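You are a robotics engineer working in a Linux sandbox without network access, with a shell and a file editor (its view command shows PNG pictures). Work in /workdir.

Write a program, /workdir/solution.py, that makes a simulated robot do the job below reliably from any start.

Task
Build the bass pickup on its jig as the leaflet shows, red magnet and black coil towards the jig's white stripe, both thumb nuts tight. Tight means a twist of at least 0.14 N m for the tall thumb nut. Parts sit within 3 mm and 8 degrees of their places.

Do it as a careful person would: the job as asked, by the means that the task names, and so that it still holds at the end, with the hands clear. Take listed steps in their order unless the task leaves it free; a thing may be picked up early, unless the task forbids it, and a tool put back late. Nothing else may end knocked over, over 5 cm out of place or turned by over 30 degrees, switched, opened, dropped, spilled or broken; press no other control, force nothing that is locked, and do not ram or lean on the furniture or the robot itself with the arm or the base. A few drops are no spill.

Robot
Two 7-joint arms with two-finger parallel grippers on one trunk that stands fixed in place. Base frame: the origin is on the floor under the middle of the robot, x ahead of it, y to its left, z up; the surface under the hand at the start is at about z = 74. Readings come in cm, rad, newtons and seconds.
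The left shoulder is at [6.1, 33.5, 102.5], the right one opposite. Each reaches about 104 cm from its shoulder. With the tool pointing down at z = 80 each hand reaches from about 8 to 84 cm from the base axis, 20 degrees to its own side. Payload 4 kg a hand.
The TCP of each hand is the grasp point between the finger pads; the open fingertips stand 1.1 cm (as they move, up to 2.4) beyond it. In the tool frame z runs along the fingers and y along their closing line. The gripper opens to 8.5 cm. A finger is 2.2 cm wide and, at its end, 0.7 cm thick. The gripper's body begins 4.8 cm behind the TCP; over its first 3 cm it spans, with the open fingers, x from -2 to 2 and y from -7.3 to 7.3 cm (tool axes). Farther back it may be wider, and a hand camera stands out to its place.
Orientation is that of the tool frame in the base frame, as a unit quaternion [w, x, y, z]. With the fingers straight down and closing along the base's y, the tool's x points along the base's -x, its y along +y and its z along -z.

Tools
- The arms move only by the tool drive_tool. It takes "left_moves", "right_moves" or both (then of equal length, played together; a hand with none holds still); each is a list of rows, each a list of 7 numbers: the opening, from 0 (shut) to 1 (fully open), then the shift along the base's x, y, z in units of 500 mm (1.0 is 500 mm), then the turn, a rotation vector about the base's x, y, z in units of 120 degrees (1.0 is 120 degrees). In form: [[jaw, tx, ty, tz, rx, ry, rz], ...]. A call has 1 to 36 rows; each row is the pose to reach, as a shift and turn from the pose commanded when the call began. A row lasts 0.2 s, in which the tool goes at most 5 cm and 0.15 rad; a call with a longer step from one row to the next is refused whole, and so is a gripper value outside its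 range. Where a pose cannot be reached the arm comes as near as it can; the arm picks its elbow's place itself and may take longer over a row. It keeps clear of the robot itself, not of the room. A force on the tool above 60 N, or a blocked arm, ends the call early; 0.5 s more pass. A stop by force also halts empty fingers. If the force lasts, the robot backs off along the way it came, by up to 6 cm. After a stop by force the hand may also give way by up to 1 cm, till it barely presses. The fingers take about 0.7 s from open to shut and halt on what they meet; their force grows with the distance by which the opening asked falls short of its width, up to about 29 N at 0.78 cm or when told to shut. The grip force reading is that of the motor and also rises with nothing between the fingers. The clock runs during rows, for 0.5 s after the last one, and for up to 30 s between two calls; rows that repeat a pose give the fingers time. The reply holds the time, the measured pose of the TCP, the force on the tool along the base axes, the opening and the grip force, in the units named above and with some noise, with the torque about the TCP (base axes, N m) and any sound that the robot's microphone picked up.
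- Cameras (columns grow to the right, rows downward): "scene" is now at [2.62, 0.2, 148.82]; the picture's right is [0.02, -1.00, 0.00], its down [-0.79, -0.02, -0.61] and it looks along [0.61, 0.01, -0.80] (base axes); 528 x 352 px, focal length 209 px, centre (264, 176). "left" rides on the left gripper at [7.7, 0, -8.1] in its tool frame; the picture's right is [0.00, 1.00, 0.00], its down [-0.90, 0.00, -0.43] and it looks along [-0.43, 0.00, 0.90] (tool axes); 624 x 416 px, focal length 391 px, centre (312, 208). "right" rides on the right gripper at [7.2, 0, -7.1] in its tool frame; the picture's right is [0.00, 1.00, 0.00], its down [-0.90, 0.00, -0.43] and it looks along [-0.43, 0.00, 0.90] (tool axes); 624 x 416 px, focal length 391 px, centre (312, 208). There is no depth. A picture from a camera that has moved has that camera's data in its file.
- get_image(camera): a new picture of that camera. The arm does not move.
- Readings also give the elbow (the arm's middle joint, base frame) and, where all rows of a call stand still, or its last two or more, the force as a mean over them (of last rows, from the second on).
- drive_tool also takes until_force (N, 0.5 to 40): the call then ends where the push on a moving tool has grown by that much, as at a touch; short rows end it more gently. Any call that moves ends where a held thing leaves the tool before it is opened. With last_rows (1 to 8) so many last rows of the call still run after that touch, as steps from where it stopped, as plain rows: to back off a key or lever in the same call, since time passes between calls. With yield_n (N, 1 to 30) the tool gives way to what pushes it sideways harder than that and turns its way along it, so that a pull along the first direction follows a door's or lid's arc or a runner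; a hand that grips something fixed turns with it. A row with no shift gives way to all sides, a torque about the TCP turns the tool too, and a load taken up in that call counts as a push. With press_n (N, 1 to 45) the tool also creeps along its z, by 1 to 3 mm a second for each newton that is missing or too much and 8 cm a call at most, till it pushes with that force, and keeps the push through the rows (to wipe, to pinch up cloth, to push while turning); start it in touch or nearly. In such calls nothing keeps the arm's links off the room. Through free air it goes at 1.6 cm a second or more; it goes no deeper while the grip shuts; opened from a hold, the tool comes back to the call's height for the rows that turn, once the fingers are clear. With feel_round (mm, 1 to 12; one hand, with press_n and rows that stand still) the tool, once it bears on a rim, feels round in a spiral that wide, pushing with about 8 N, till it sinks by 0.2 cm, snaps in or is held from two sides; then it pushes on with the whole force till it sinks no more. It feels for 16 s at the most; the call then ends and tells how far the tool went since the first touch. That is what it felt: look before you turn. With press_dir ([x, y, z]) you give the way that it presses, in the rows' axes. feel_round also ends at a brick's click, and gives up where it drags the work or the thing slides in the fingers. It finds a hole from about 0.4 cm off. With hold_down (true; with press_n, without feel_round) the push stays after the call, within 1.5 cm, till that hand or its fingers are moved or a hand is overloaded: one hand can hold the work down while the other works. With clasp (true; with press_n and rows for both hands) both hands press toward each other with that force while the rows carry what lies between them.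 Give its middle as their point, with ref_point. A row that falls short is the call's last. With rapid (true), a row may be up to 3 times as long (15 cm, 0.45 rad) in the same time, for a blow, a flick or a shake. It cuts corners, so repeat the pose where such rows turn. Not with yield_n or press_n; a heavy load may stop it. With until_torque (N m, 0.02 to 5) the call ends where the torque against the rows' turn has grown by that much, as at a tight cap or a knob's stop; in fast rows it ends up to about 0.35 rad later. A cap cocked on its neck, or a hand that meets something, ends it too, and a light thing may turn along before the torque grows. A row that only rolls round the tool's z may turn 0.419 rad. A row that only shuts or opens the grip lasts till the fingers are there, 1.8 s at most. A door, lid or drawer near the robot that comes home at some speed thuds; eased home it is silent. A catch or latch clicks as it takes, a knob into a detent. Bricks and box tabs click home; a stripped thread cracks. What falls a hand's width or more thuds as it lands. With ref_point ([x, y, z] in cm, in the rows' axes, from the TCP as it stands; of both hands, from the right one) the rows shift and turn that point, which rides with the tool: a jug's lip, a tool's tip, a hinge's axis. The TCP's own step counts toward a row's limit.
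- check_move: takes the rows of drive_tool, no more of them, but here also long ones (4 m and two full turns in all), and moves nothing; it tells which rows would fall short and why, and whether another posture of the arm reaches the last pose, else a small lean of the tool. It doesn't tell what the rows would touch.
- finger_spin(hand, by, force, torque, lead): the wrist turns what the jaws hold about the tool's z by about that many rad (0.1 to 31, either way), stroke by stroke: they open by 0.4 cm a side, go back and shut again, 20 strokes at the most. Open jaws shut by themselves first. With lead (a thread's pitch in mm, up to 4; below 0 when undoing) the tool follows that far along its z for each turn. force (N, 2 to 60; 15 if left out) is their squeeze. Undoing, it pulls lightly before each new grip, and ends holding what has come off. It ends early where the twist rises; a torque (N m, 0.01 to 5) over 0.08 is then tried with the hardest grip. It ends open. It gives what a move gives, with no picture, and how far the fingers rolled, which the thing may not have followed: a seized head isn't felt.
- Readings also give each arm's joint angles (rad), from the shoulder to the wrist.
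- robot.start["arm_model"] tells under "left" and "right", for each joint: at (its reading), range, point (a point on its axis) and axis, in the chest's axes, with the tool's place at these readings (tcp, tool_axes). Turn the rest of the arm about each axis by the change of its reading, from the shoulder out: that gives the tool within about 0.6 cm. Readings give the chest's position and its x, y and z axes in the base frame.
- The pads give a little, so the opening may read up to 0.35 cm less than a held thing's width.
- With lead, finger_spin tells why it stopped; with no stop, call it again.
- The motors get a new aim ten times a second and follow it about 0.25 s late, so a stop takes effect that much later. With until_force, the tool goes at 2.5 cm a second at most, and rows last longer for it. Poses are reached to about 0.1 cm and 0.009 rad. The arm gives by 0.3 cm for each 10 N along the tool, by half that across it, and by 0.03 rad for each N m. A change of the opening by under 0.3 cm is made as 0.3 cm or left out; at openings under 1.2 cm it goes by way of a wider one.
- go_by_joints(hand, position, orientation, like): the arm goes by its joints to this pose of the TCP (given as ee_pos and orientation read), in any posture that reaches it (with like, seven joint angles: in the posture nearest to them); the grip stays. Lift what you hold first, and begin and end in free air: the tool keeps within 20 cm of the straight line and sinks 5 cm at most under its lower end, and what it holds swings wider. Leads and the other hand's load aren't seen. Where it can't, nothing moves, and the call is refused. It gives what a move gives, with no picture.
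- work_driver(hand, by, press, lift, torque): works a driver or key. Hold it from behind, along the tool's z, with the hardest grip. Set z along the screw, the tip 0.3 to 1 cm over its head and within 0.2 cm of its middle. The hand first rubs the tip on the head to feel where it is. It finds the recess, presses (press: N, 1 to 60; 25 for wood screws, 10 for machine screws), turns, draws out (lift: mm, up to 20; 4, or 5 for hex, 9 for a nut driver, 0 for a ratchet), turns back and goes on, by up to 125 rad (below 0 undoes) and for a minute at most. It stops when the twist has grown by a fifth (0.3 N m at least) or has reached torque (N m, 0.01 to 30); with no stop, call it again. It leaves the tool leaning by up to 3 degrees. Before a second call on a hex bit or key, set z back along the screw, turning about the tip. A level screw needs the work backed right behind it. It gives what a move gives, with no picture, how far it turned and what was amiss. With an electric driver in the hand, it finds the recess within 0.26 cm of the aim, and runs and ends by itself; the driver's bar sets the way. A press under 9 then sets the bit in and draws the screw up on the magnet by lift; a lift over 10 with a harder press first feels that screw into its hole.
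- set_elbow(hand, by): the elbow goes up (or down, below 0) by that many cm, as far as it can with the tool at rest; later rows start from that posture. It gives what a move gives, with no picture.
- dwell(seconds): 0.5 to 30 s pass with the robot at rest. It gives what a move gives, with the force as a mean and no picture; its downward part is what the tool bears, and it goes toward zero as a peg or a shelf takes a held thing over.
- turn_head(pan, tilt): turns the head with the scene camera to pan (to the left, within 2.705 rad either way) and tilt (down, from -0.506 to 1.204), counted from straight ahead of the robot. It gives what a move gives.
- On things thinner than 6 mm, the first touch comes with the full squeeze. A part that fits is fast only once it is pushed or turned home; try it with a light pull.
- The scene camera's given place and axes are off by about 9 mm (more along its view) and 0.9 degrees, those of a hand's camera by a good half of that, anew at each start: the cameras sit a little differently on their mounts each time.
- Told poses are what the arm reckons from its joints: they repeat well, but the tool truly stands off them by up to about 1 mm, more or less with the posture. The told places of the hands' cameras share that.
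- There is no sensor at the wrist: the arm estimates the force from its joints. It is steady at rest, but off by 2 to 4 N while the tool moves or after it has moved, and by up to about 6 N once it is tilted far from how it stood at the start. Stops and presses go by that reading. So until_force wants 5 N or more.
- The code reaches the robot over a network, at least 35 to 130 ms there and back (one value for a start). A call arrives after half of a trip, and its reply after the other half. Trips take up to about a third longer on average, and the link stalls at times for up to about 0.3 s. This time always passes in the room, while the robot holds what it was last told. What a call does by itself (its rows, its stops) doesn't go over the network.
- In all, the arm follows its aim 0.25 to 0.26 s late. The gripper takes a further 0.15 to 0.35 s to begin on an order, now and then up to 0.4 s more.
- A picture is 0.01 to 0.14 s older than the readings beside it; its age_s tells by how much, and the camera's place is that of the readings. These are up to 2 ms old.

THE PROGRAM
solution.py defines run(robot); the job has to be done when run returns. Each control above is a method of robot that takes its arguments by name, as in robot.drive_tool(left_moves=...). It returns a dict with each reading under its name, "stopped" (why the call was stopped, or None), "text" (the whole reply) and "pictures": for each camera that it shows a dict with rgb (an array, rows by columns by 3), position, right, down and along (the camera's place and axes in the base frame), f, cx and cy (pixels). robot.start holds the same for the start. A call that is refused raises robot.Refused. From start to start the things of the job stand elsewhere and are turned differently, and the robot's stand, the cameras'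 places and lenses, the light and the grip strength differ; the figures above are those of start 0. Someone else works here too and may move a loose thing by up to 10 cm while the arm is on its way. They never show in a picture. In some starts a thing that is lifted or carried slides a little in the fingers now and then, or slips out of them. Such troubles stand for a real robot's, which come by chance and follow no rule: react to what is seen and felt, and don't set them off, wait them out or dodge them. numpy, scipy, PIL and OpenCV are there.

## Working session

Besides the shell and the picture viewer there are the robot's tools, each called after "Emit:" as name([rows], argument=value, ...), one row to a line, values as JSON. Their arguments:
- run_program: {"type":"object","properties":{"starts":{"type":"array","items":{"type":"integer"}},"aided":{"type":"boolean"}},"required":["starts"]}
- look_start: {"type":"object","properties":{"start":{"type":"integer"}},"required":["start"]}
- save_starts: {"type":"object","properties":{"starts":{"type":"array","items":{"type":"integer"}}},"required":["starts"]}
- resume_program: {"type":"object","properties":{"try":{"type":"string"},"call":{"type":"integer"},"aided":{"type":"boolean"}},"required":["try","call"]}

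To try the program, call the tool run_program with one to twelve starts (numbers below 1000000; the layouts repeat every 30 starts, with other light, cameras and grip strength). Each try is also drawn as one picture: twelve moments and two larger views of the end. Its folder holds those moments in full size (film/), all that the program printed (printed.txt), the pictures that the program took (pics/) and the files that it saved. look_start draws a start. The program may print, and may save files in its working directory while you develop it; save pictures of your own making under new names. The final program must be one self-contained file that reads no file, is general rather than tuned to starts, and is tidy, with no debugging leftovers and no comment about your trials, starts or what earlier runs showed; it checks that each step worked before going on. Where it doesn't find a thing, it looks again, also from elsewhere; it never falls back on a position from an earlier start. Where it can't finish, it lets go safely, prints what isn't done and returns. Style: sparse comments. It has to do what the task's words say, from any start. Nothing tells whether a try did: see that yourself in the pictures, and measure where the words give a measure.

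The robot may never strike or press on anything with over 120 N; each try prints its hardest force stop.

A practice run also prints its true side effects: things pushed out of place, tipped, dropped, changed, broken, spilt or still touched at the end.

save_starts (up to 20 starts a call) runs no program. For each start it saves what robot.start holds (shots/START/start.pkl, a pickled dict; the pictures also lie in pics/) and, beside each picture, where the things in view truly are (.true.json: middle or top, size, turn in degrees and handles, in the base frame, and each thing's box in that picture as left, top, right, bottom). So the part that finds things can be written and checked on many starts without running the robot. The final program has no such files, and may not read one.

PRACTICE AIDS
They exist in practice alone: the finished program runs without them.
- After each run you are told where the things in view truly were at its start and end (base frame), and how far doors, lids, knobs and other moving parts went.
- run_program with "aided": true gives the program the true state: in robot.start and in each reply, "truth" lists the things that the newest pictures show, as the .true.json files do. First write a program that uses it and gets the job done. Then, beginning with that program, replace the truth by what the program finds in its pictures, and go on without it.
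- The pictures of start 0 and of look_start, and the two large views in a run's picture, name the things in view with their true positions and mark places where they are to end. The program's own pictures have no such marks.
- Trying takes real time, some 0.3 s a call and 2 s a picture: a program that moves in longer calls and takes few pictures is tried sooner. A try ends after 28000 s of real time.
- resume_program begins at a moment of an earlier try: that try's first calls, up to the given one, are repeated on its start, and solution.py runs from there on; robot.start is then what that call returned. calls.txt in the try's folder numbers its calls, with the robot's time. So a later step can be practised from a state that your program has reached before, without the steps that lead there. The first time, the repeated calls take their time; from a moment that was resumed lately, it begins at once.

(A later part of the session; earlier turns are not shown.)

```bash
cd /workdir; cat dev/p5_kinds.py; cat dev/harness.py dev/off.py dev/sim.py; cat /tmp/t4.py
```

```text
# ---------------------------------------------------------------- how the parts lie and are held

class Hold:
    """A tool pose in the frame of a lie. It leans about the fingers' closing line and rolls across it."""

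    def __init__(self, width, level, low, at, lean, yaw, roll, cost):
        self.width, self.lean, self.cost = width, lean, cost
        tool = upright((0, 0, 0), 0, lean)
        pad = apply(tool, np.mgrid[-1.1:1.11:0.1, 0:1, 0:3.75:0.1].reshape(3, -1).T * (1, 1, -1) + tip(width) * Z)
        rise = low - pad[:, 2].min() - level
        touching = pad[np.argsort(np.abs(pad[:, 2] + rise))[:12]]
        tool = shifted(tool, (-touching[:, 0].mean(), 0, rise))
        self.tool = flat(*at, level, yaw) @ pose(rotation=turn(roll * X)) @ tool


def holds(width, level, lows, alongs, leans=(0, 10, -10, 20, -20, 30, -30), yaws=(0,), across=0.0, rolls=(0,), cost=0.0):
    """Holds that press at the height level, with the fingertips down to one of the lows; the first are preferred."""
    found = []
    for (rank, low), along, lean, yaw, roll in itertools.product(enumerate(lows), alongs, leans, yaws, rolls):
        own = 0.6 * rank + 0.25 * abs(abs(along) - abs(alongs[0])) + 0.05 * abs(abs(lean) - abs(leans[0]))
        found.append(Hold(width, level, low, (along, across), *np.radians([lean, yaw, roll]), cost + own))
    return sorted(found, key=lambda hold: hold.cost)


def presses(gap, top, alongs=(0,)):
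    """Poses with both fingertips on top of a part, to slide it."""
    return holds(gap, top, (top,), alongs, (0, 15, -15, 28, -28), (90,))


class Lie:
    """A way in which a part rests, in a level frame on its support. rest is the upright part's pose in it.

    Its holds serve to fit it, the turning ones to stand it up, the spare ones only to lay it elsewhere.
    look and colour are what a camera sees, where that differs from the shape and the kind's colour.
    tipped is the lean, about x, with which a turned part is let go to fall upright.
    """

    def __init__(self, shape, spins, top, fitting=(), spare=(), sliding=(), turning=(), rest=np.eye(4), rolls=False,
                 look=None, tipped=0.0, colour=None):
        self.shape = Shape().add(shape, rest)
        self.look, self.colour = look or self.shape, colour
        self.twins = [flat(0, 0, 0, 2 * np.pi * k / spins) for k in range(spins)]
        self.holds, self.spare_holds, self.presses, self.turning_holds = list(fitting), list(spare), list(sliding), list(turning)
        self.top, self.rest, self.rolls, self.round = top, rest, rolls, spins > 2
        tilt = pose(rotation=turn(tipped * X))
        self.tipped = shifted(tilt, -apply(tilt, shape.points)[:, 2].min() * Z) if tipped else tilt
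        self.outline = self.shape.edges(1000 * Z)[0]
        self.radius = np.linalg.norm(self.outline[:, :2], axis=1).max()
        points, tangents = self.look.edges(1000 * Z)
        seen = ~self.look.hides(points, 1000 * Z) & (np.abs(tangents[:, 2]) < 0.7) & (np.abs(points[:, 2] - top) < 0.7)
        self.plan, self.plan_normals = points[seen], np.arctan2(tangents[seen, 0], -tangents[seen, 1])
        across = np.arange(-9, 9.1, 0.15 if self.radius < 4 else 0.4)
        grid = np.stack(np.meshgrid(across, across, [top - 0.1]), -1).reshape(-1, 3)
        depth = -self.shape.distance(grid)
        self.face = grid[depth > 0.6 * min(depth.max(), 0.4)] + 0.1 * Z
        self.sole = self.face * (1, 1, 0)
        self.sole[:, 2] = -Shape().add(self.shape, np.diag([1, 1, -1, 1])).heights(self.face, -top)
        self.core = (self.face + self.sole) / 2
        self.middle = np.average(self.face, 0, top - self.sole[:, 2] + 0.01)


class Kind:
    """entry is the height over its seat at which a part first meets the work; drop, from how high it may be let go.

    colour tests the brightness, redness and yellowness of its face against those of the table.
    """

    def __init__(self, name, colour, lies, count=1, entry=0.0, drop=0.0, falls_home=0.0):
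        self.name, self.colour, self.lies, self.upright = name, colour, lies, lies[0]
        self.count, self.entry, self.drop, self.falls_home = count, entry, drop, falls_home


class Thing:
    def __init__(self, kind, lie, t, score=1.0):
        self.kind, self.lie, self.pose, self.score = kind, lie, t, score
        self.seat, self.moves = None, 0

    @property
    def position(self):
        return self.pose[:3, 3]

    @property
    def outline(self):
        return apply(self.pose, self.lie.outline)

    def change_lie(self):
        """Counts a thing that leans between two lies to the other one. False if it does not lean so."""
        for lie in self.kind.lies:
            t = max((self.pose @ own @ self.lie.rest @ twin @ inv(lie.rest) for own in self.lie.twins for twin in self.kind.upright.twins),
                    key=lambda t: t[2, 2])
            if lie is not self.lie and t[2, 2] > 0.42:
                self.lie, self.pose = lie, t
                return True
        return False


class Seat:
    """The place of one part in the work."""

    def __init__(self, kind, base, t):
        self.kind, self.base, self.pose = kind, base, t
        self.thing, self.tries, self.misses = None, 0, 0

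    @property
    def position(self):
        return self.pose[:3, 3]

    def fill(self, thing, t):
        self.thing, thing.seat = thing, self
        thing.lie, thing.pose = self.kind.upright, flat(*t[:2, 3], self.position[2], yaw_of(t))

    def goals(self):
        ways = 8 if self.kind is NUT else 2
        return [(0.0, self.pose @ flat(0, 0, 0, 2 * np.pi * k / ways)) for k in range(ways)]


def wooden(light, red, yellow):
    return (red > 0.06) & (red < 0.34) & (yellow > 0.1) & (yellow < 0.5)


def covered(light, red, yellow):
    rough = cv2.morphologyEx(np.log(light + 0.1), cv2.MORPH_GRADIENT, np.ones((5, 5))) > 0.22
    return rough | (np.abs(light - 0.84) > 0.49) | (np.abs(red) > 0.12) | (np.abs(yellow) > 0.13)


def brassy(light, red, yellow):
    return (yellow > 0.38) & (red < 0.5) & (yellow > 1.6 * red)


def coppery(light, red, yellow):
    return (red > 0.18) | (light > 1.35)


def neutral(red, yellow):
    return (np.abs(red) < 0.16) & (np.abs(yellow) < 0.16)


def dark(light, red, yellow):
    return neutral(red, yellow) & (light < 1.3)


ALONG, STEEP, FEW = (0, 1.2, -1.2, 2.4, -2.4), (40, -40, 50, -50), (0, 20, -20)
POST_HOLDS = [hold for side in (1, -1) for way, cost in ((15, 0), (35, 0.5), (-5, 0.5))
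              for hold in holds(0.38, 1.9, (0.6, 1.2), (POST,), (0, 10, -10, 20, -20), (side * way + 90, side * way - 90),
                                side * ROW, cost=cost)]
END_HOLDS = holds(7.4, 0.7, (0.2, 0.5), (0,), yaws=(90,), cost=1.5)
PLATE_LIES = [Lie(make_plate(), 2, 0.15, POST_HOLDS, sliding=presses(3, 0.4))]
MAGNET_LIES = [
    Lie(make_magnet(), 2, 1.0, holds(1.08, 0.8, (0.4, 0.2, 0.55), ALONG),
        END_HOLDS + holds(1.08, 0.7, (0.2,), ALONG, STEEP, cost=2), presses(3, 1.0)),
    Lie(make_magnet(), 2, 1.08, holds(1.0, 0.8, (0.4, 0.2, 0.55), ALONG), END_HOLDS, presses(3, 1.08),
        holds(7.4, 0.6, (0.14,), (0,), (10, 14), (90,), -0.5), on_side(1.08, 1.0), tipped=0.47)]
COIL_LIES = [
    Lie(make_coil(), 2, 1.4, holds(2.15, 1.1, (0.5, 0.8), ALONG),
        holds(2.15, 0.9, (0.3,), ALONG, STEEP, cost=2) + holds(2.3, 0.9, (0.6,), (0, 2, -2), FEW, rolls=(11, -11), cost=2.5),
        presses(3, 1.4, (0, 1.9, -1.9))),
    Lie(make_coil(), 2, 2.15, holds(1.4, 1.8, (1.2, 0.8), ALONG), holds(1.4, 1.7, (1.0,), ALONG, STEEP, cost=2), presses(0, 2.15),
        holds(1.4, 1.8, (1.25,), ALONG[:3], FEW), on_side(2.15, 1.4), look=make_spool(), tipped=0.8, colour=coppery)]
COVER_LIES = [
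    Lie(make_cover(), 2, 3.28, holds(5.0, 2.4, (1.2, 2.0), ALONG),
        holds(5.2, 2.2, (1.4,), (0, 2, -2), FEW, rolls=(10, -10), cost=2.5), presses(3, 3.28)),
    Lie(make_cover(), 1, 5.0, holds(3.28, 4.7, (3.6,), ALONG, yaws=(0, 180)), (), presses(3, 5.0),
        holds(3.28, 4.7, (3.6,), (0,), FEW, (0, 180)), on_side(5.0, 3.28), tipped=0.6)]
POLE_LIES = [
    Lie(make_pole(), 24, 2.4, holds(0.94, 2.1, (1.5,), (0,), (0, 10, -10, 20, -20)),
        holds(0.94, 1.9, (1.2,), (0,), (30, 40), cost=1.5) + holds(0.94, 2.25, (1.9,), (0,), (0, 20, -20, 40, -40), cost=2.5)),
    Lie(make_pole(), 2, 0.7, holds(0.94, 0.47, (0.12,), (0, 0.6, -0.6)),
        holds(2.4, 0.47, (0.15, 0.35), (0,), yaws=(90,), cost=1.0) + holds(0.94, 0.47, (0.12,), (0, 0.6, -0.6), STEEP, cost=2),
        presses(0, 0.94), holds(0.94, 0.47, (0.1,), (0.55,), (-48, -52)), pose((-1.2, 0, 0.47), turn(np.pi / 2 * Y)), True, make_glint())]
NUT_LIES = [
    Lie(make_nut(), 24, 4.58, holds(1.96, 4.1, (3.5,), (0,), (0,)), holds(1.96, 4.0, (3.2,), (0,), (15, 30), cost=1.0)),
    Lie(make_nut(), 1, 0.9, holds(1.96, 1.05, (0.25, 0.6), (1.7, 2.3), yaws=(0, 180)),
        holds(1.96, 1.05, (0.25,), (1.7,), STEEP, (0, 180), cost=2)
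        + holds(1.96, 1.05, (0.6,), (1.7,), (0, 20, -20, 35, -35), (0, 180), rolls=(15, -15), cost=1.5)
        + holds(0.92, 0.62, (0.15,), (-1.1, -1.8), yaws=(0, 180), cost=2)
        + holds(4.58, 0.8, (0.62,), (0,), yaws=(90,), rolls=(-8.5,), cost=1.5)
        + holds(4.58, 0.8, (0.62,), (0,), yaws=(-90,), rolls=(8.5,), cost=1.5),
        holds(0, 2.05, (2.05,), (1.5,), (0, 20, 35), range(0, 360, 45)),
        holds(1.96, 1.05, (0.2,), (1.7,), (-44, -50, -38)), pose((-2.3, 0, 0.455), turn(1.422 * Y)), True)]

JIG = Kind("jig", lambda light, red, yellow: red > 0.12, [Lie(make_jig(), 1, 0.0)])
TRAY = Kind("board", wooden, [Lie(make_pole_board(), 1, BOARD), Lie(make_cover_board(), 1, BOARD)], 2)
PLATE = Kind("base plate", lambda light, red, yellow: brassy(light, red, yellow) | (light > 1.4), PLATE_LIES,
             entry=STUD_HEIGHT, drop=0.3, falls_home=0.6)
RED = Kind("red magnet", lambda light, red, yellow: (red > 0.47) & (yellow < 0.25), MAGNET_LIES, entry=0.3, drop=0.45)
BLUE = Kind("blue magnet", lambda light, red, yellow: (red < -0.12) & (yellow < -0.2), MAGNET_LIES, entry=0.3, drop=0.45)
BLACK = Kind("black coil", dark, COIL_LIES, entry=POST_HEIGHT - COIL_SEAT, drop=1.3, falls_home=1.2)
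CREAM = Kind("cream coil", lambda light, red, yellow: (light > 1.3) & (yellow < 0.35), COIL_LIES, entry=BLACK.entry, drop=1.3, falls_home=1.2)
POLE = Kind("pole piece", lambda light, red, yellow: neutral(red, yellow) & (light > 0.85), POLE_LIES, 8, 1.4, 0.7, 0.8)
COVER = Kind("cover", dark, COVER_LIES, entry=2.4, drop=0.3, falls_home=0.55)
NUT = Kind("thumb nut", brassy, NUT_LIES, 2, STUD_HEIGHT - THREAD_START, 0.2, 0.3)
PARTS = (PLATE, COVER, BLACK, CREAM, RED, BLUE, NUT, POLE)

# Each part in the leaflet's order, the thing that takes it, and its place on the jig.
LEAFLET = [(PLATE, JIG, (0, 0, 0)),
           (RED, PLATE, (0, -ROW, PLATE_THICKNESS)), (BLUE, PLATE, (0, ROW, PLATE_THICKNESS)),
           (BLACK, PLATE, (0, -ROW, COIL_SEAT)), (CREAM, PLATE, (0, ROW, COIL_SEAT)),
           *((POLE, coil, ((k - 1.5) * PITCH, y, COIL_SEAT)) for coil, y in ((CREAM, ROW), (BLACK, -ROW)) for k in range(4)),
           (COVER, JIG, (0, 0, PLATE_THICKNESS)),
           (NUT, JIG, (-STUD, 0, THREAD_START)), (NUT, JIG, (STUD, 0, THREAD_START))]


import pickle, os, time, json
np.set_printoptions(precision=2, suppress=True, linewidth=200)
DEV = dict(calls=0, n=0, truth={}, t0=time.time(), file=None)
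_print = print


def print(*a, **k):
    if DEV['file'] is None: DEV['file'] = open('log.txt', 'w')
    _print(*a, file=DEV['file'], flush=True)
    if not k.get('hide'): _print('c%d' % DEV['calls'], *a, flush=True)


def overlay(view, items, scale=2):
    im = cv2.resize(view.rgb, None, fx=scale, fy=scale, interpolation=cv2.INTER_CUBIC)
    for item in items:
        p, uv, n, _ = edge_samples(view, item[0], item[1], item[2] if len(item) > 2 else None)
        if len(p) == 0: continue
        off, bel, best = match_edges(view, uv, n, 1.0)
        for u, b in zip(uv, best):
            cv2.circle(im, tuple(int(round(((x + 0.5) * scale - 0.5) * 16)) for x in u), 16, (0, 255, 0) if b > 0.3 else (255, 0, 255), -1, cv2.LINE_AA, 4)
    return im


def pack(v): return dict(side=v.hand.side, png=cv2.imencode('.png', v.rgb)[1], tool=v.tool, gap=v.gap, told=v.hand.told_turn)


def log(*words, views=(), items=(), quiet=False, truth=None, state=None, survey=None):
    if quiet or DEV.get('mute'): return
    def f(w):
        if isinstance(w, (float, np.floating)): return '%.2f' % w
        if isinstance(w, (list, tuple)): return '[' + ' '.join(f(x) for x in w) + ']'
        if isinstance(w, np.ndarray) and w.size == 6: return '[%.2f %.2f %.2f|%.3f %.3f %.3f]' % tuple(w)
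        return str(w)
    tag = ''
    if truth is not None:
        tag += ' T' + f([(t['centre'], t['yaw'], t['tilt']) for t in DEV['truth'] if truth.kind.name.split()[-1] in t['name'] and truth.kind.name.split()[0] in t['name'] and 'board' not in t['name'] and np.linalg.norm(np.array(t['centre'][:2]) - truth.position[:2]) < (1.2 if truth.kind is POLE else 4)])
    for v in views:
        DEV['n'] += 1; tag += ' <o%03d=c%d>' % (DEV['n'], getattr(v, 'call', 0))
        cv2.imwrite('o%03d.jpg' % DEV['n'], overlay(v, items)[:, :, ::-1], [cv2.IMWRITE_JPEG_QUALITY, 85])
    print('c%d' % DEV['calls'], *map(f, words), tag, hide=True)
    if state is not None: save_state(state)
    if survey is not None:
        job, vs = survey
        pickle.dump(dict(views=[pack(v) for v in vs], mounts={h.side: h.mount for h in job.hands}, jig=job.room.jig.pose), open('survey2.pkl', 'wb'))
        save_state(job)


_look = Hand.look
def look(self):
    v = _look(self); v.call = DEV['calls']
    os.makedirs('views', exist_ok=True)
    d = pack(v); d.update(mount=self.mount, grey=self.grey, truth=DEV['truth'], f=v.f, centre=v.centre)
    pickle.dump(d, open('views/%d.pkl' % v.call, 'wb'))
    return v
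Hand.look = look


def instrument(robot):
    for name in ('drive_tool', 'get_image', 'go_by_joints', 'finger_spin', 'dwell', 'check_move', 'set_elbow', 'turn_head'):
        def wrap_call(fn, name):
            def call(**k):
                DEV['calls'] += 1
                if DEV['calls'] > DEV.get('limit', 800): raise TimeoutError
                r = fn(**k)
                if name == 'get_image': DEV['truth'] = r.get('truth', [])
                if 'sound' in r.get('text', '') or 'microphone' in r.get('text', ''): log('SOUND', [l for l in r['text'].split('\n') if 'sound' in l or 'microphone' in l])
                return r
            return call
        setattr(robot, name, wrap_call(getattr(robot, name), name))


def save_state(job):
    room = job.room
    def th(t): return dict(kind=PARTS.index(t.kind), lie=t.kind.lies.index(t.lie), pose=t.pose, seat=job.seats.index(t.seat) if t.seat else None, score=t.score)
    st = dict(calls=DEV['calls'], table=room.table, boards=room.boards.solids, trays=[(TRAY.lies.index(t.lie), t.pose) for t in room.trays], furn=room.furniture.solids, jig=room.jig.pose,
              things=[th(t) for t in room.things], out=[h.side for h in job.out],
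              hands=[dict({k: getattr(h, k) for k in ('reading', 'told_turn', 'nominal', 'mount', 'jaw', 'grey')}, arm=h.arm.__dict__) for h in job.hands])
    os.makedirs('states', exist_ok=True)
    pickle.dump(st, open('states/%d.pkl' % DEV['calls'], 'wb'))


def load_state(robot, path):
    st = pickle.load(open(path, 'rb'))
    job = Job.__new__(Job); job.robot = robot; room = job.room = Room()
    job.seats, job.tight, job.doubts, job.last_seen = [], set(), [], {}
    DEV['calls'] = st['calls']
    room.table = st['table']; room.boards.solids = st['boards']; room.furniture.solids = st['furn']
    if 'trays' in st: room.set_boards([Thing(TRAY, TRAY.lies[l], p) for l, p in st['trays']])
    room.jig = Thing(JIG, JIG.upright, st['jig'])
    seats = {JIG: Seat(JIG, None, room.jig.pose)}; seats[JIG].fill(room.jig, room.jig.pose)
    for kind, base, place in LEAFLET:
        seats[kind] = Seat(kind, seats[base], room.jig.pose @ pose(place)); job.seats.append(seats[kind])
    for t in st['things']:
        k = PARTS[t['kind']]; x = Thing(k, k.lies[t['lie']], t['pose'], t['score']); room.things.append(x)
        if t['seat'] is not None: job.seats[t['seat']].fill(x, t['pose'])
    job.hands = []
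    for side, d in zip(SIDES, st['hands']):
        h = Hand.__new__(Hand); h.robot = robot; h.side = side; h.sign = 1 if side == 'left' else -1
        h.__dict__.update({k: v for k, v in d.items() if k != 'arm'})
        h.arm = Arm.__new__(Arm); h.arm.__dict__.update(d['arm']); h.note({}); h.load = None; h.failures = []
        job.hands.append(h)
    job.left, job.right = job.hands
    job.out = [h for h in job.hands if h.side in st['out']]
    job.planner = Planner(room, job.hands)
    return job


def load_view(job, path):
    d = pickle.load(open(path, 'rb')); h = job.hands[SIDES.index(d['side'])]
    v = View(h, dict(rgb=cv2.imdecode(d['png'], 1), f=d['f'], cx=d['centre'][0] + .5, cy=d['centre'][1] + .5), d['tool'], d['gap']); v.truth = d['truth']
    return v


_run = run
def run(robot):
    instrument(robot)
    try: _run(robot)
    except TimeoutError: print('TOO LONG')
    print('real time %d s, cpu %d s' % (time.time() - DEV['t0'], time.process_time()))
"""Offline helpers: survey(layout) -> job, views, truth."""
import sys; sys.path.insert(0,'/workdir'); import os, glob; os.chdir('/tmp')
from solution import *
DEV['mute']=True
def folder(n):
    return [f for f in sorted(glob.glob('/workdir/runs/02[1-4]_start*')) if int(f.split('start')[1])%30==n][0]
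def kind_of(name):
    if 'board' in name: return None
    for k in PARTS:
        w=k.name.split()
        if w[0] in name and w[-1] in name: return k
def truth(n):
    f=folder(n); last=min(int(os.path.basename(p)[:-4]) for p in glob.glob(f+'/states/*')); seen=[]
    for p in glob.glob(f+'/views/*'):
        if int(os.path.basename(p)[:-4])<=last:
            for t in pickle.load(open(p,'rb'))['truth']:
                if not any(s['name']==t['name'] and np.linalg.norm(np.subtract(s['centre'],t['centre']))<.6 for s in seen): seen.append(t)
    return seen
def first_state(n):
    f=folder(n); return f+'/states/%d.pkl'%min(int(os.path.basename(p)[:-4]) for p in glob.glob(f+'/states/*'))
def survey_views(job,n):
    d=pickle.load(open(folder(n)+'/survey2.pkl','rb'))
    return [View(job.hands[SIDES.index(v['side'])],dict(rgb=cv2.imdecode(v['png'],1),f=390.9,cx=312,cy=208),v['tool'],v['gap']) for v in d['views']]
def centre(t):
    p=t.lie.shape.edges(1000*Z)[0]; u=apply(inv(t.lie.rest),p)
    return apply(t.pose@t.lie.rest,(u.min(0)+u.max(0))/2*(0,0,1))
def compare(job,n):
    out=[]; left=list(job.room.things); worst=0
    for t in truth(n):
        k=kind_of(t['name'])
        if k is None: continue
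        c=[x for x in left if x.kind is k]; x=min(c,key=lambda x:np.linalg.norm(centre(x)-t['centre'])) if c else None
        e=np.linalg.norm(centre(x)-t['centre']) if x else 99
        if e>1.2: out.append('MISS %s %s t%d'%(k.name,t['centre'],t['tilt'])); continue
        left.remove(x); tilt=np.degrees(angle_between((x.pose@x.lie.rest)[:3,2],Z))
        if e>.3 or abs(tilt-t['tilt'])>8: out.append('off %s %s e%.2f t%d/%d s%.2f'%(k.name,t['centre'],e,tilt,t['tilt'],x.score))
    out+=['FALSE %s %s l%d s%.2f'%(x.kind.name,x.position.round(1),x.kind.lies.index(x.lie),x.score) for x in left]
    return out
def resurvey(n):
    job=load_state(None,first_state(n)); room=job.room; views=survey_views(job,n)
    for h in job.hands: h.grey=table_colour([v for v in views if v.hand is h])
    room.things=[]; room.furniture=Shape(); room.set_boards([])
    room.find_all(views)
    return job,views
def save_as(job,path):
    d='/tmp/st%d'%os.getpid(); os.makedirs(d,exist_ok=True); os.chdir(d); save_state(job); os.replace('states/%d.pkl'%DEV['calls'],path); os.chdir('/tmp')
def first(f): return min(int(os.path.basename(p)[:-4]) for p in glob.glob(f+'/states/*'))
def calls(f,what='views'): return sorted(int(os.path.basename(p)[:-4]) for p in glob.glob(f+'/'+what+'/*'))
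def state_at(f,c): return load_state(None,f+'/states/%d.pkl'%max([k for k in calls(f,'states') if k<=c] or [first(f)]))
import sys; sys.path.insert(0,'/workdir/dev')
from off import *
def state(n):
    job=load_state(None,'/workdir/dev/st/%d.pkl'%n)
    if n in (1,16): job.room.loose(RED)[0].lie=MAGNET_LIES[1]
    return job
def simulate(job,name):
    out=[]; room=job.room; T=time.time()
    for seat in job.seats:
        for k in range(6):
            if seat.thing or not room.loose(seat.kind): break
            t0=time.time(); p=job.planner.next_move(seat); dt=time.time()-t0
            if p is None:
                th=room.loose(seat.kind)[0]; out.append('**NONE %s %s t%.0f'%(seat.kind.name,th.position.round(1),dt)); seat.fill(th,seat.pose); break
            th=p.thing; what='' if p.seat else 'DRAG%s'%difference(p.goal,p.level)[[0,1,5]].round(1) if p.level is not None else 'TURN' if p.lie is not th.lie else 'ASIDE'
            if (what and not (th.kind is NUT and p.cost<3 and what=='TURN')) or p.cost>2.2 or dt>5: out.append('%s %s %s c%.1f l%.0f w%.1f%s'%(th.kind.name[:4],what,p.hand.side[0],p.cost,np.degrees(p.hold.lean),p.hold.width,' t%.0f'%dt if dt>5 else ''))
            if p.seat: seat.fill(th,p.goal)
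            else:
                th.moves+=1; th.pose=p.goal if p.level is None else room.settled(th.lie,p.goal)
                if p.lie is not th.lie: th.pose,th.lie=th.pose@th.lie.rest,p.lie
        else:
            out.append('**LOOP'); seat.fill(th,seat.pose)
    import solution; solution._print(name,'T%.0f'%(time.time()-T),'; '.join(out))
def why(job,th,holds=None):
    room=job.room
    print('==',th.kind.name,th.position,'yaw %.0f tilt %.0f'%(np.degrees(yaw_of(th.pose)),np.degrees(angle_between(th.pose[:3,2],Z))),'lie',th.kind.lies.index(th.lie))
    rows=[]
    for hand in job.hands:
        for hold in holds or th.lie.holds+th.lie.spare_holds:
            for tw in th.lie.twins[::max(1,len(th.lie.twins)//6)]:
                tool=th.pose@tw@hold.tool
                if workable(hand,tool) is None: continue
                gaps=(min(8.5,hold.width+.6),hold.width)
                parts={'furn':room.furniture,'jig':Shape().add(room.jig.lie.shape,room.jig.pose,False)}
                parts.update({o.kind.name+str(i):Shape().add(o.lie.shape,o.pose,False) for i,o in enumerate(room.things) if o is not th and np.linalg.norm(o.position-th.position)<25})
                c={k:room.clearance(tool,gaps,s)[0] for k,s in parts.items()}; c['below']=room.clearance(tool,gaps,Shape())[1]+.08
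                k=min(c,key=c.get); rows.append((c[k],k,hand.side,round(np.degrees(hold.lean)),hold.width,hold.tool[:3,3]))
    rows.sort(key=lambda r:-r[0]); print(len(rows),'reachable')
    for r in rows[:3]: print('   %.2f'%r[0],*r[1:])
if __name__=='__main__':
    for a in sys.argv[1:]: simulate(state(int(a)) if a.isdigit() else load_state(None,a),a)
import sys; sys.path.insert(0,'/workdir/dev')
from sim import *
import solution
P=solution._print
f='/workdir/runs/028_start101'
job=state_at(f,189); room=job.room; room.forget(room.loose(BLACK)[0])
views=[load_view(job,f+'/views/%d.pkl'%c) for c in (192,194,196)]
room.add_things(BLACK,views,np.array([65.5,-11.3,75]),20); th=room.loose(BLACK)[0]; P(th.pose,BLACK.lies.index(th.lie))
t0=time.time(); p=job.planner.slide(th,False); P(time.time()-t0,p and (p.cost,p.goal[:3,3],p.grasp))
t0=time.time(); p=job.planner.next_move([s for s in job.seats if s.thing is None][0]); P(time.time()-t0,p.cost,p.hand.side,p.lie is BLACK.upright,p.level,p.grasp,th.pose)
```

```bash
cd /workdir; cat dev/p1_geom.py dev/p2_fit.py dev/p3_models.py
```

```text
"""Builds the bass pickup on its jig. Lengths are in cm, poses are 4 x 4 matrices."""
import bisect
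import collections
import contextlib
import functools
import itertools
import re

import cv2
import numpy as np
from scipy import fft, ndimage, optimize
from scipy.spatial.transform import Rotation

X, Y, Z = np.eye(3)
SIDES = ("left", "right")


def log(*words, **more):
    pass


# ---------------------------------------------------------------- geometry

def unit(v):
    v = np.asarray(v, float)
    return v / (np.linalg.norm(v, axis=-1, keepdims=True) + 1e-12)


def turn(vector):
    return cv2.Rodrigues(np.asarray(vector, float))[0]


def turn_of(rotation):
    return Rotation.from_matrix(rotation[:3, :3]).as_rotvec()


def pose(position=(0, 0, 0), rotation=None):
    t = np.eye(4)
    t[:3, 3] = position
    if rotation is not None:
        t[:3, :3] = rotation
    return t


def flat(x, y, z, yaw=0.0):
    return pose((x, y, z), turn(yaw * Z))


def inv(t):
    return pose(-t[:3, :3].T @ t[:3, 3], t[:3, :3].T)


def apply(t, points):
    return np.asarray(points, float) @ t[:3, :3].T + t[:3, 3]


def shifted(t, by):
    return pose(t[:3, 3] + by, t[:3, :3])


def nudged(t, step):
    """The pose moved by step[:3] and turned about its own origin by step[3:]."""
    return pose(t[:3, 3] + step[:3], turn(step[3:]) @ t[:3, :3])


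def difference(a, b):
    """The step that takes b to a."""
    return np.r_[a[:3, 3] - b[:3, 3], turn_of(a[:3, :3] @ b[:3, :3].T)]


def yaw_of(t):
    return np.arctan2(t[1, 0], t[0, 0])


def wrap(angle, period=2 * np.pi):
    return (angle + period / 2) % period - period / 2


def angle_between(a, b):
    return np.arccos(np.clip(unit(a) @ unit(b), -1, 1))


def frame(z_axis, x_hint):
    z = unit(z_axis)
    y = unit(np.cross(z, x_hint))
    return np.column_stack([np.cross(y, z), y, z])


def spread(length, step):
    count = max(1, int(length / step + 0.513))
    return (np.arange(count) + 0.5) / count


def outline(length, width, radius, step):
    """Points round a rectangle with rounded corners, and their tangents."""
    points, tangents = [], []
    half = np.array([length / 2 - radius, width / 2 - radius, 0])
    for k, sign in enumerate([(1, 1, 0), (-1, 1, 0), (-1, -1, 0), (1, -1, 0)]):
        corner = half * sign
        if radius > 0.1:
            for a in (k + spread(max(radius * np.pi / 2, 2 * step), step)) * np.pi / 2:
                points.append(corner + radius * np.array([np.cos(a), np.sin(a), 0]))
                tangents.append([-np.sin(a), np.cos(a), 0])
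        out, along = (Y, -X, -Y, X)[k], (-X, -Y, X, Y)[k]
        run = 2 * half[k % 2]
        if run > 0.05:
            for s in spread(run, step):
                points.append(corner + radius * out + s * run * along)
                tangents.append(along)
    return np.array(points), np.array(tangents, float)


class Shape:
    """A rigid thing: the edges that a camera sees, and convex solids."""

    def __init__(self, step=0.3):
        self.step = step
        self.points, self.tangents = np.zeros((0, 3)), np.zeros((0, 3))
        self.rods = []
        self.solids = []

    def edge(self, points, tangents):
        self.points = np.vstack([self.points, points])
        self.tangents = np.vstack([self.tangents, np.broadcast_to(tangents, np.shape(points))])
        return self

    def line(self, a, b):
        a, b = np.array(a, float), np.array(b, float)
        return self.edge(a + spread(np.linalg.norm(b - a), self.step)[:, None] * (b - a), unit(b - a))

    def rim(self, length, width, radius, z, at=(0, 0)):
        points, tangents = outline(length, width, radius, self.step * (0.6 if length < 2.5 else 1))
        return self.edge(points + (*at, z), tangents)

    def ring(self, diameter, z, at=(0, 0)):
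        return self.rim(diameter, diameter, diameter / 2, z, at)

    def solid(self, length, width, radius, low, high, at=(0, 0)):
        a = np.arange(0, 16, 1 if radius > 0.3 else 2 if radius > 0.1 else 4) * np.pi / 8
        normals = np.column_stack([np.cos(a), np.sin(a), 0 * a])
        reach = np.abs(normals) @ (length / 2 - radius, width / 2 - radius, 0) + radius + normals @ (*at, 0)
        centre = np.array([*at, (low + high) / 2])
        self.solids.append((np.vstack([normals, Z, -Z]), np.r_[reach, high, -low], centre,
                            np.linalg.norm([length, width, high - low]) / 2))
        return self

    def block(self, length, width, radius, low, high, at=(0, 0)):
        self.solid(length, width, radius, low, high, at)
        self.rim(length, width, radius, low, at).rim(length, width, radius, high, at)
        if radius <= 0.1 and high - low > 0.5:
            for sx, sy in itertools.product((-0.5, 0.5), repeat=2):
                x, y = at[0] + sx * length, at[1] + sy * width
                self.line((x, y, low), (x, y, high))
        return self

    def rod(self, diameter, low, high, at=(0, 0)):
        heights = low + (high - low) * spread(high - low, self.step * 0.6)
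        self.rods.append((flat(*at, 0), diameter / 2, heights))
        return self.solid(diameter, diameter, diameter / 2, low, high, at)

    def add(self, other, t, edges=True):
        r = t[:3, :3]
        if edges:
            self.edge(apply(t, other.points), other.tangents @ r.T)
            self.rods += [(t @ place, radius, heights) for place, radius, heights in other.rods]
        self.solids += [(n @ r.T, d + n @ r.T @ t[:3, 3], apply(t, c), size) for n, d, c, size in other.solids]
        return self

    def grown(self, by):
        s = Shape()
        s.solids = [(normals, reach + by, centre, size + max(by, 0)) for normals, reach, centre, size in self.solids]
        return s

    def edges(self, eye):
        """Edge points and tangents, with the outlines that rods have from this eye."""
        points, tangents = [self.points], [self.tangents]
        for place, radius, heights in self.rods:
            e = apply(inv(place), eye)
            half = np.arccos(min(1.0, radius / (np.hypot(e[0], e[1]) + 1e-9)))
            for a in np.arctan2(e[1], e[0]) + np.array([-half, half]):
                points.append(apply(place, heights[:, None] * Z + radius * np.array([np.cos(a), np.sin(a), 0])))
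                tangents.append(np.tile(place[:3, 2], (len(heights), 1)))
        return np.vstack(points), np.vstack(tangents)

    def hides(self, points, eye, grow=-0.025):
        """Which of the points lie behind a solid, seen from the eye."""
        hidden = np.zeros(len(points), bool)
        rays = eye - points
        ways = unit(rays)
        for normals, reach, centre, size in self.solids:
            near = np.flatnonzero(np.linalg.norm(np.cross(ways, eye - centre), axis=1) < size + abs(grow))
            if not len(near):
                continue
            room, rate = reach + grow - points[near] @ normals.T, rays[near] @ normals.T
            s = room / np.where(np.abs(rate) < 1e-9, 1e-9, rate)
            enter = np.where(rate <= -1e-9, s, 0).max(1).clip(0)
            leave = np.where(rate > -1e-9, s, 1).min(1).clip(None, 1)
            hidden[near] |= enter < leave
        return hidden

    def heights(self, points, floor):
        """The top of the solids over each point, or the floor."""
        best = np.full(len(points), float(floor))
        for normals, reach, _, _ in self.solids:
            room, up = reach - points[:, :2] @ normals[:, :2].T, normals[:, 2] > 1e-3
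            top = (room[:, up] / normals[up, 2]).min(1)
            best = np.where((top[:, None] * normals[:, 2] < room + 0.005).all(1), np.maximum(best, top), best)
        return best

    def distance(self, points, within=3.0):
        """How far each point is from the solids, below 0 inside them."""
        best = np.full(len(points), within)
        middle = points.mean(0)
        radius = np.linalg.norm(points - middle, axis=1).max()
        for normals, reach, centre, size in self.solids:
            if np.linalg.norm(centre - middle) < radius + size + within:
                best = np.minimum(best, (points @ normals.T - reach).max(1))
        return best


# ---------------------------------------------------------------- fitting shapes to pictures

class View:
    """One picture of a hand's camera. The camera's mount belongs to the hand and is refined there."""

    def __init__(self, hand, picture, tool, gap):
        self.hand, self.tool, self.gap = hand, tool, gap
        self.rgb = np.ascontiguousarray(picture["rgb"])
        self.f, self.centre = picture["f"], np.array([picture["cx"], picture["cy"]]) - 0.5
        self.size = np.array(self.rgb.shape[1::-1])
        self.fingers = fingers(gap)
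        self._slopes = self._open = None
        sample = cv2.blur(self.rgb, (4, 4))[:300:4, ::4].reshape(-1, 3) + 3.0
        self.sample = sample[np.abs(sample[:, 1] - 130) < 80]

    def light(self):
        """The brightness of the table."""
        greys = self.sample[np.abs(np.diff(np.log(self.sample / self.hand.grey))).max(1) < 0.09]
        return np.median(greys[:, 1]) if len(greys) > 500 else self.hand.grey[1]

    @property
    def camera(self):
        return self.tool @ self.hand.mount

    def pixels(self, points):
        c = apply(inv(self.camera), points)
        return self.f * c[..., :2] / np.maximum(c[..., 2:], 0.1) + self.centre

    def rays(self, pixels):
        p = (np.asarray(pixels, float) - self.centre) / self.f
        return np.concatenate([p, np.ones_like(p[..., :1])], -1) @ self.camera[:3, :3].T

    def on_plane(self, pixels, z):
        eye, rays = self.camera[:3, 3], self.rays(pixels)
        return eye + rays * (z - eye[2]) / np.minimum(rays[..., 2:], -1e-3)

    def shows(self, points, margin=4, grow=0.08):
        uv = self.pixels(points)
        inside = ((uv > margin) & (uv < self.size - 1 - margin)).all(1)
        local, eye = apply(inv(self.tool), points), self.hand.mount[:3, 3]
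        return inside & ~self.fingers.hides(local, eye, grow)

    def redraw(self, points, blur=0.0):
        """The colours at a grid of points, and as a fourth channel whether they are in sight."""
        if self._open is None:
            self._open = np.full(self.rgb.shape[:2], 255, np.uint8)
            for length, width, low, high, at in finger_boxes(self.gap):
                corners = itertools.product(at[0] + np.array([-0.5, 0.5]) * (length + 0.2),
                                            at[1] + np.array([-0.5, 0.5]) * (width + 0.2), (low, high + 0.1))
                hull = cv2.convexHull(self.pixels(apply(self.tool, list(corners))).astype(np.int32))
                cv2.fillConvexPoly(self._open, hull, 0)
        image = np.dstack([self.rgb, self._open]).astype(np.float32)
        if blur > 0.3:
            image = cv2.GaussianBlur(image, (0, 0), blur)
        return cv2.remap(image, self.pixels(points).astype(np.float32), None, cv2.INTER_LINEAR)

    def tones(self, rgb):
        """Brightness, redness and yellowness against the table."""
        level = np.log((rgb[..., :3] + 3) / self.hand.grey)
        level = np.where(rgb[..., :3] > 248, level.max(-1, keepdims=True), level)
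        return rgb[..., 1] / self.light, level[..., 0] - level[..., 1], level[..., 1] - level[..., 2]

    def slopes(self):
        if self._slopes is None:
            image = cv2.GaussianBlur(self.rgb.astype(np.float32), (0, 0), 0.6)
            light = cv2.GaussianBlur(image.max(2), (0, 0), 3)[..., None] + 40
            self._slopes = [(cv2.Scharr(image, -1, *d) / (32 * light)).astype(np.float16) for d in ((1, 0), (0, 1))]
        return self._slopes

    def profile(self, uv, normal, reach):
        """The strength of edges that cross each normal, at whole pixels within reach."""
        steps = np.arange(-reach - 1, reach + 2)
        at = uv[:, None] + steps[:, None] * normal[:, None]
        low = np.maximum(at.min((0, 1)).astype(int) - 1, 0)
        high = np.maximum(at.max((0, 1)).astype(int) + 3, low + 2)
        at = (at - low).astype(np.float32)
        gx, gy = (cv2.remap(g[low[1]:high[1], low[0]:high[0]].astype(np.float32), at, None, cv2.INTER_LINEAR)
                  for g in self.slopes())
        nx, ny = normal[:, 0, None, None], normal[:, 1, None, None]
        across, along = np.linalg.norm(gx * nx + gy * ny, axis=2), np.linalg.norm(gy * nx - gx * ny, axis=2)
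        return across, along


def table_colour(views):
    """The commonest colour in the views."""
    sample = np.vstack([view.sample for view in views])
    hue = np.diff(np.log(sample))
    counts, *bins = np.histogram2d(*hue.T, bins=60, range=[(-0.6, 0.6)] * 2)
    peak = np.unravel_index(ndimage.gaussian_filter(counts, 1.5).argmax(), counts.shape)
    return np.median(sample[np.abs(hue - [edges[k] + 0.01 for edges, k in zip(bins, peak)]).max(1) < 0.06], 0)


def edge_samples(view, shape, t, screen=None):
    """The visible edge points of a shape at pose t, and their normals in the picture."""
    eye = view.camera[:3, 3]
    local_eye = apply(inv(t), eye)
    local, tangents = shape.edges(local_eye)
    points = apply(t, local)
    uv = view.pixels(points)
    run = (view.pixels(points + 0.01 * tangents @ t[:3, :3].T) - uv) * np.linalg.norm(points - eye, axis=1)[:, None]
    front = ~shape.hides(local, local_eye) & (np.linalg.norm(run, axis=1) > 0.002 * view.f)
    keep = front & view.shows(points)
    if screen is not None and keep.any():
        keep[keep] = ~screen.hides(points[keep], eye, 0.03)
    normal = unit(run[keep])[:, ::-1] * (1, -1)
    return points[keep], uv[keep], normal, keep.sum() / max(front.sum(), 1)


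def match_edges(view, uv, normal, sigma):
    """For each sample the offset to its likely edge, and the belief that it has one."""
    reach = int(np.ceil(2.5 * sigma + 1))
    across, along = view.profile(uv, normal, reach)
    a, b, c = across[:, :-2], across[:, 1:-1], across[:, 2:]
    peak = (b > a) & (b >= c)
    offset = np.arange(-reach, reach + 1) + np.where(peak, 0.5 * (a - c) / np.minimum(a - 2 * b + c, -1e-9), 0)
    strength = np.maximum(b - 1.2 * along[:, 1:-1] - 0.008, 0) * peak
    weight = strength / (strength + 0.03) * np.exp(-0.5 * (offset / sigma) ** 2)
    total = weight.sum(1)
    return (weight * offset).sum(1) / (total + 1e-9), total / (total + 0.15), weight.max(1)


def pixel_gradient(view, points, normal):
    """How each sample moves along its normal, in pixels, as its point moves in the room."""
    camera = view.camera
    c = apply(inv(camera), points)
    g = np.column_stack([normal, -(normal * c[:, :2]).sum(1) / c[:, 2]]) * view.f / c[:, 2:]
    return g @ camera[:3, :3].T


class Fit:
    def __init__(self, t, score, seen, covariance):
        self.pose, self.score, self.seen, self.covariance = t, score, seen, covariance


COARSE, MEDIUM, FINE = (9, 7, 5, 4, 3, 2, 1.5, 1, 1, 0.8), (4, 3, 2, 1.5, 1, 1, 0.8), (2, 1.5, 1, 0.8, 0.8)
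LEVEL = (0.5, 0.5, 0.005, 0.0005, 0.0005, 0.05)


def fit(shape, start, views, doubt, sigmas=MEDIUM, screen=None, prior=None):
    """Moves a shape till its edges lie on those of the views.

    doubt holds the six standard deviations of the prior pose (or is its 6 x 6 covariance).
    """
    t, prior = start, start if prior is None else prior
    stiffness = np.linalg.inv(doubt) if np.ndim(doubt) == 2 else np.diag(1 / np.square(doubt))
    for sigma in (*sigmas, None):
        h, g = stiffness.copy(), stiffness @ difference(prior, t)
        quality, seen = [], 0.0
        for view in views:
            points, uv, normal, share = edge_samples(view, shape, t, screen)
            if len(points) < 4:
                continue
            offset, belief, best = match_edges(view, uv, normal, sigma or 1.0)
            gradient = pixel_gradient(view, points, normal)
            jacobian = np.hstack([gradient, np.cross(points - t[:3, 3], gradient)])
            weight = belief / (0.8 + 0.5 * (sigma or 1.0)) ** 2
            h += jacobian.T @ (jacobian * weight[:, None])
            g += jacobian.T @ (weight * offset)
            quality.append(best)
            seen += share
        if sigma:
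            t = nudged(t, np.linalg.solve(h, g))
    return Fit(t, np.concatenate(quality).mean() if quality else 0.0, seen, np.linalg.inv(h))


# ---------------------------------------------------------------- the things

TABLE = 74.0
JIG_HEIGHT, PLATE_THICKNESS, BOARD = 1.2, 0.15, 0.8
BOLT, STUD, POST, ROW, PITCH = 9.7, 6.4, 4.3, 1.15, 1.9
STUD_HEIGHT, POST_HEIGHT, COIL_SEAT, THREAD_START, THREAD_END = 1.87, 3.2, 1.15, 0.88, 0.36
THREAD_PITCH = 0.08
FULL_GAP, RELEASE = 8.5, 0.4
LEAFLET_WIDTH, LEAFLET_LEAN = 42.0, 0.45


def make_jig():
    """Origin in the middle of the top, the stripe on the side of -y."""
    s = Shape().solid(17, 8, 0, -JIG_HEIGHT, 0).rim(16.9, 7.98, 0, -0.01)
    for y, z in ((-2.72, 0.02), (-4.01, 0.02), (-4.01, -0.86)):
        s.line((-8.05, y, z), (8.05, y, z))
    for k in (-1, 1):
        s.line((k * 8.05, -4.01, 0.02), (k * 8.05, -2.72, 0.02))
        s.rod(0.5, 0, STUD_HEIGHT - 0.3, (k * STUD, 0)).ring(0.31, STUD_HEIGHT, (k * STUD, 0))
        s.solid(2.4, 2.32, 0, -JIG_HEIGHT, -0.8, (k * 9.45, 0)).rim(2.4, 2.32, 0, -0.8, (k * 9.45, 0))
        s.ring(0.87, -0.5, (k * BOLT, 0))
    return s


def make_plate():
    s = Shape().solid(14.4, 5, 0.6, 0, PLATE_THICKNESS).rim(14.4, 5, 0.6, PLATE_THICKNESS)
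    for k in (-1, 1):
        s.ring(0.6, PLATE_THICKNESS, (k * STUD, 0))
        for row in (-ROW, ROW):
            s.rod(0.38, PLATE_THICKNESS, POST_HEIGHT - 0.2, (k * POST, row))
    return s


def make_coil():
    s = Shape().solid(9.8, 2.15, 0.95, 0, 1.4).rim(9.8, 2.15, 0.95, 1.4).rim(9.8, 2.15, 0.95, 0.04)
    for k in (-1, 1):
        s.ring(0.42, 1.4, (k * POST, 0))
    for k in range(4):
        s.ring(0.96, 1.4, ((k - 1.5) * PITCH, 0))
    return s


def make_spool():
    """The flanges and winding that a coil shows when it stands on its side."""
    s = Shape().solid(7.7, 1.9, 0, 0.2, 1.2)
    for k in (-1, 1):
        s.block(9.8, 2.15, 0.95, 0.6 + 0.6 * k, 0.8 + 0.6 * k).rod(1.9, 0.2, 1.2, (k * 3.85, 0))
        for j in range(4):
            s.ring(0.96, 0.7 + 0.7 * k, ((j - 1.5) * PITCH, 0))
    return Shape().add(s, on_side(2.15, 1.4))


def on_side(width, height):
    return pose((0, height / 2, width / 2), turn(np.pi / 2 * X))


def make_cover():
    s = Shape().block(10.58, 5, 0, 0, 3.28)
    for k in (-1, 1):
        s.solid(2.1, 1.8, 0.25, 0, 0.18, (k * 6.1, 0)).rim(2.1, 1.8, 0.25, 0.18, (k * 6.1, 0))
        s.ring(0.68, 0.18, (k * STUD, 0))
        for j in range(4):
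            s.ring(1.1, 3.28, ((j - 1.5) * PITCH, k * ROW))
    return s


def make_pole():
    return Shape().rod(0.94, 0.08, 2.32).solid(0.8, 0.8, 0.4, 0, 2.4).ring(0.78, 2.4).ring(0.94, 2.32).ring(0.85, 0)


def make_glint():
    """The bright bar that a lying pole piece shows."""
    s = Shape(0.15).add(Shape().rod(0.59, -1.02, 1.02), pose(0.66 * Z, turn(np.pi / 2 * Y)))
    s.solids = []
    return s.line((-1.15, -0.25, 0.8), (-1.15, 0.25, 0.8)).line((1.15, -0.25, 0.8), (1.15, 0.25, 0.8))


def make_nut():
    s = Shape().rod(0.92, 0, 3.48).rod(1.96, 3.48, 4.58)
    return s.ring(1.9, 4.58).ring(1.9, 3.48).ring(0.9, 0).ring(0.9, 1.82)


def make_magnet():
    return Shape().block(7.4, 1.08, 0, 0, 1.0)


def make_pole_board():
    s = Shape(0.6).solid(17, 23, 0, 0, BOARD).rim(17, 23, 0, BOARD)
    s.solid(16, 7.2, 0, BOARD, 1.7, (0, -7.1)).rim(16, 7.2, 0, 1.7, (0, -7.1))
    for k, y in itertools.product(range(-2, 3), (-5.2, -9.0)):
        s.ring(1.1, 1.7, (3.2 * k, y))
    return s


def make_cover_board():
    s = Shape(0.6).solid(19, 24, 0, 0, BOARD).rim(19, 24, 0, BOARD)
    for x in (-3.55, 3.55):
        s.solid(0.8, 6, 0, BOARD, 1.5, (x, 1.65)).rim(0.8, 6, 0, 1.5, (x, 1.65))
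    return s


def make_valve():
    return Shape(0.5).block(6, 6, 0, 0, 2.1).rod(3.2, 2.1, 9.3)


def tip(gap):
    """How far the fingertips stand beyond the TCP."""
    return 2.43 - 0.095 * (gap / 2 - 0.5) ** 2


def finger_boxes(gap):
    """Length, width, low, high and middle of the boxes that make up the fingers, in the tool's frame."""
    end, boxes = tip(gap), []
    for k in (-1, 1):
        boxes += [(2.2, 0.7, end - 3.8, end, (0, k * (gap / 2 + 0.35))),
                  (1.6, 0.6, end - 3.8, end - 0.6, (0, k * (gap / 2 + 1.0))),
                  (3.0, 1.5, end - 7, end - 3.5, (0, k * (gap / 2 + 0.7))),
                  (3.2, 2.2, end - 7, end - 4.1, (0, k * (gap / 2 + 2.3)))]
    return boxes


BODY_BOXES = [(4, 14.6, -8.5, -4.8, (0, 0)), (7.8, 8.4, -10.5, -8.2, (0, 0)), (7.8, 7.8, -21, -10.2, (0, 0)),
              (9.4, 9.4, -34, -21, (0, 0)), (2.4, 4.2, -12, -8.2, (-4.4, 0)), (6.8, 4.6, -12.5, -7.6, (7.0, 0)),
              (5, 10, -17.2, -13.5, (6, 0))]


def boxes_shape(boxes):
    s = Shape()
    for length, width, low, high, at in boxes:
        s.solid(length, width, 0, low, high, at)
    return s


def fingers(gap):
    return boxes_shape(finger_boxes(gap))


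def boxes_skin(boxes, step):
    """Points on the faces of boxes."""
    skin = []
    for length, width, low, high, at in boxes:
        size = np.array([length, width, high - low])
        axes = [np.linspace(-0.5, 0.5, int(np.ceil(s / step)) + 1) for s in size]
        grid = np.stack(np.meshgrid(*axes), -1).reshape(-1, 3)
        skin.append(grid[np.abs(grid).max(1) > 0.499] * size + (*at, (low + high) / 2))
    return np.vstack(skin)


@functools.lru_cache(maxsize=None)
def hand_skin(gap):
    """Points on the hand, and the room that each of them wants."""
    boxes = finger_boxes(gap)
    parts = [(boxes_skin(boxes[0:2] + boxes[4:6], 0.35), 0.0), (boxes_skin(boxes[2:4] + boxes[6:8], 0.8), 0.4),
             (boxes_skin(BODY_BOXES, 1.4), 0.7)]
    return np.vstack([points for points, _ in parts]), np.concatenate([np.full(len(p), room) for p, room in parts])
```

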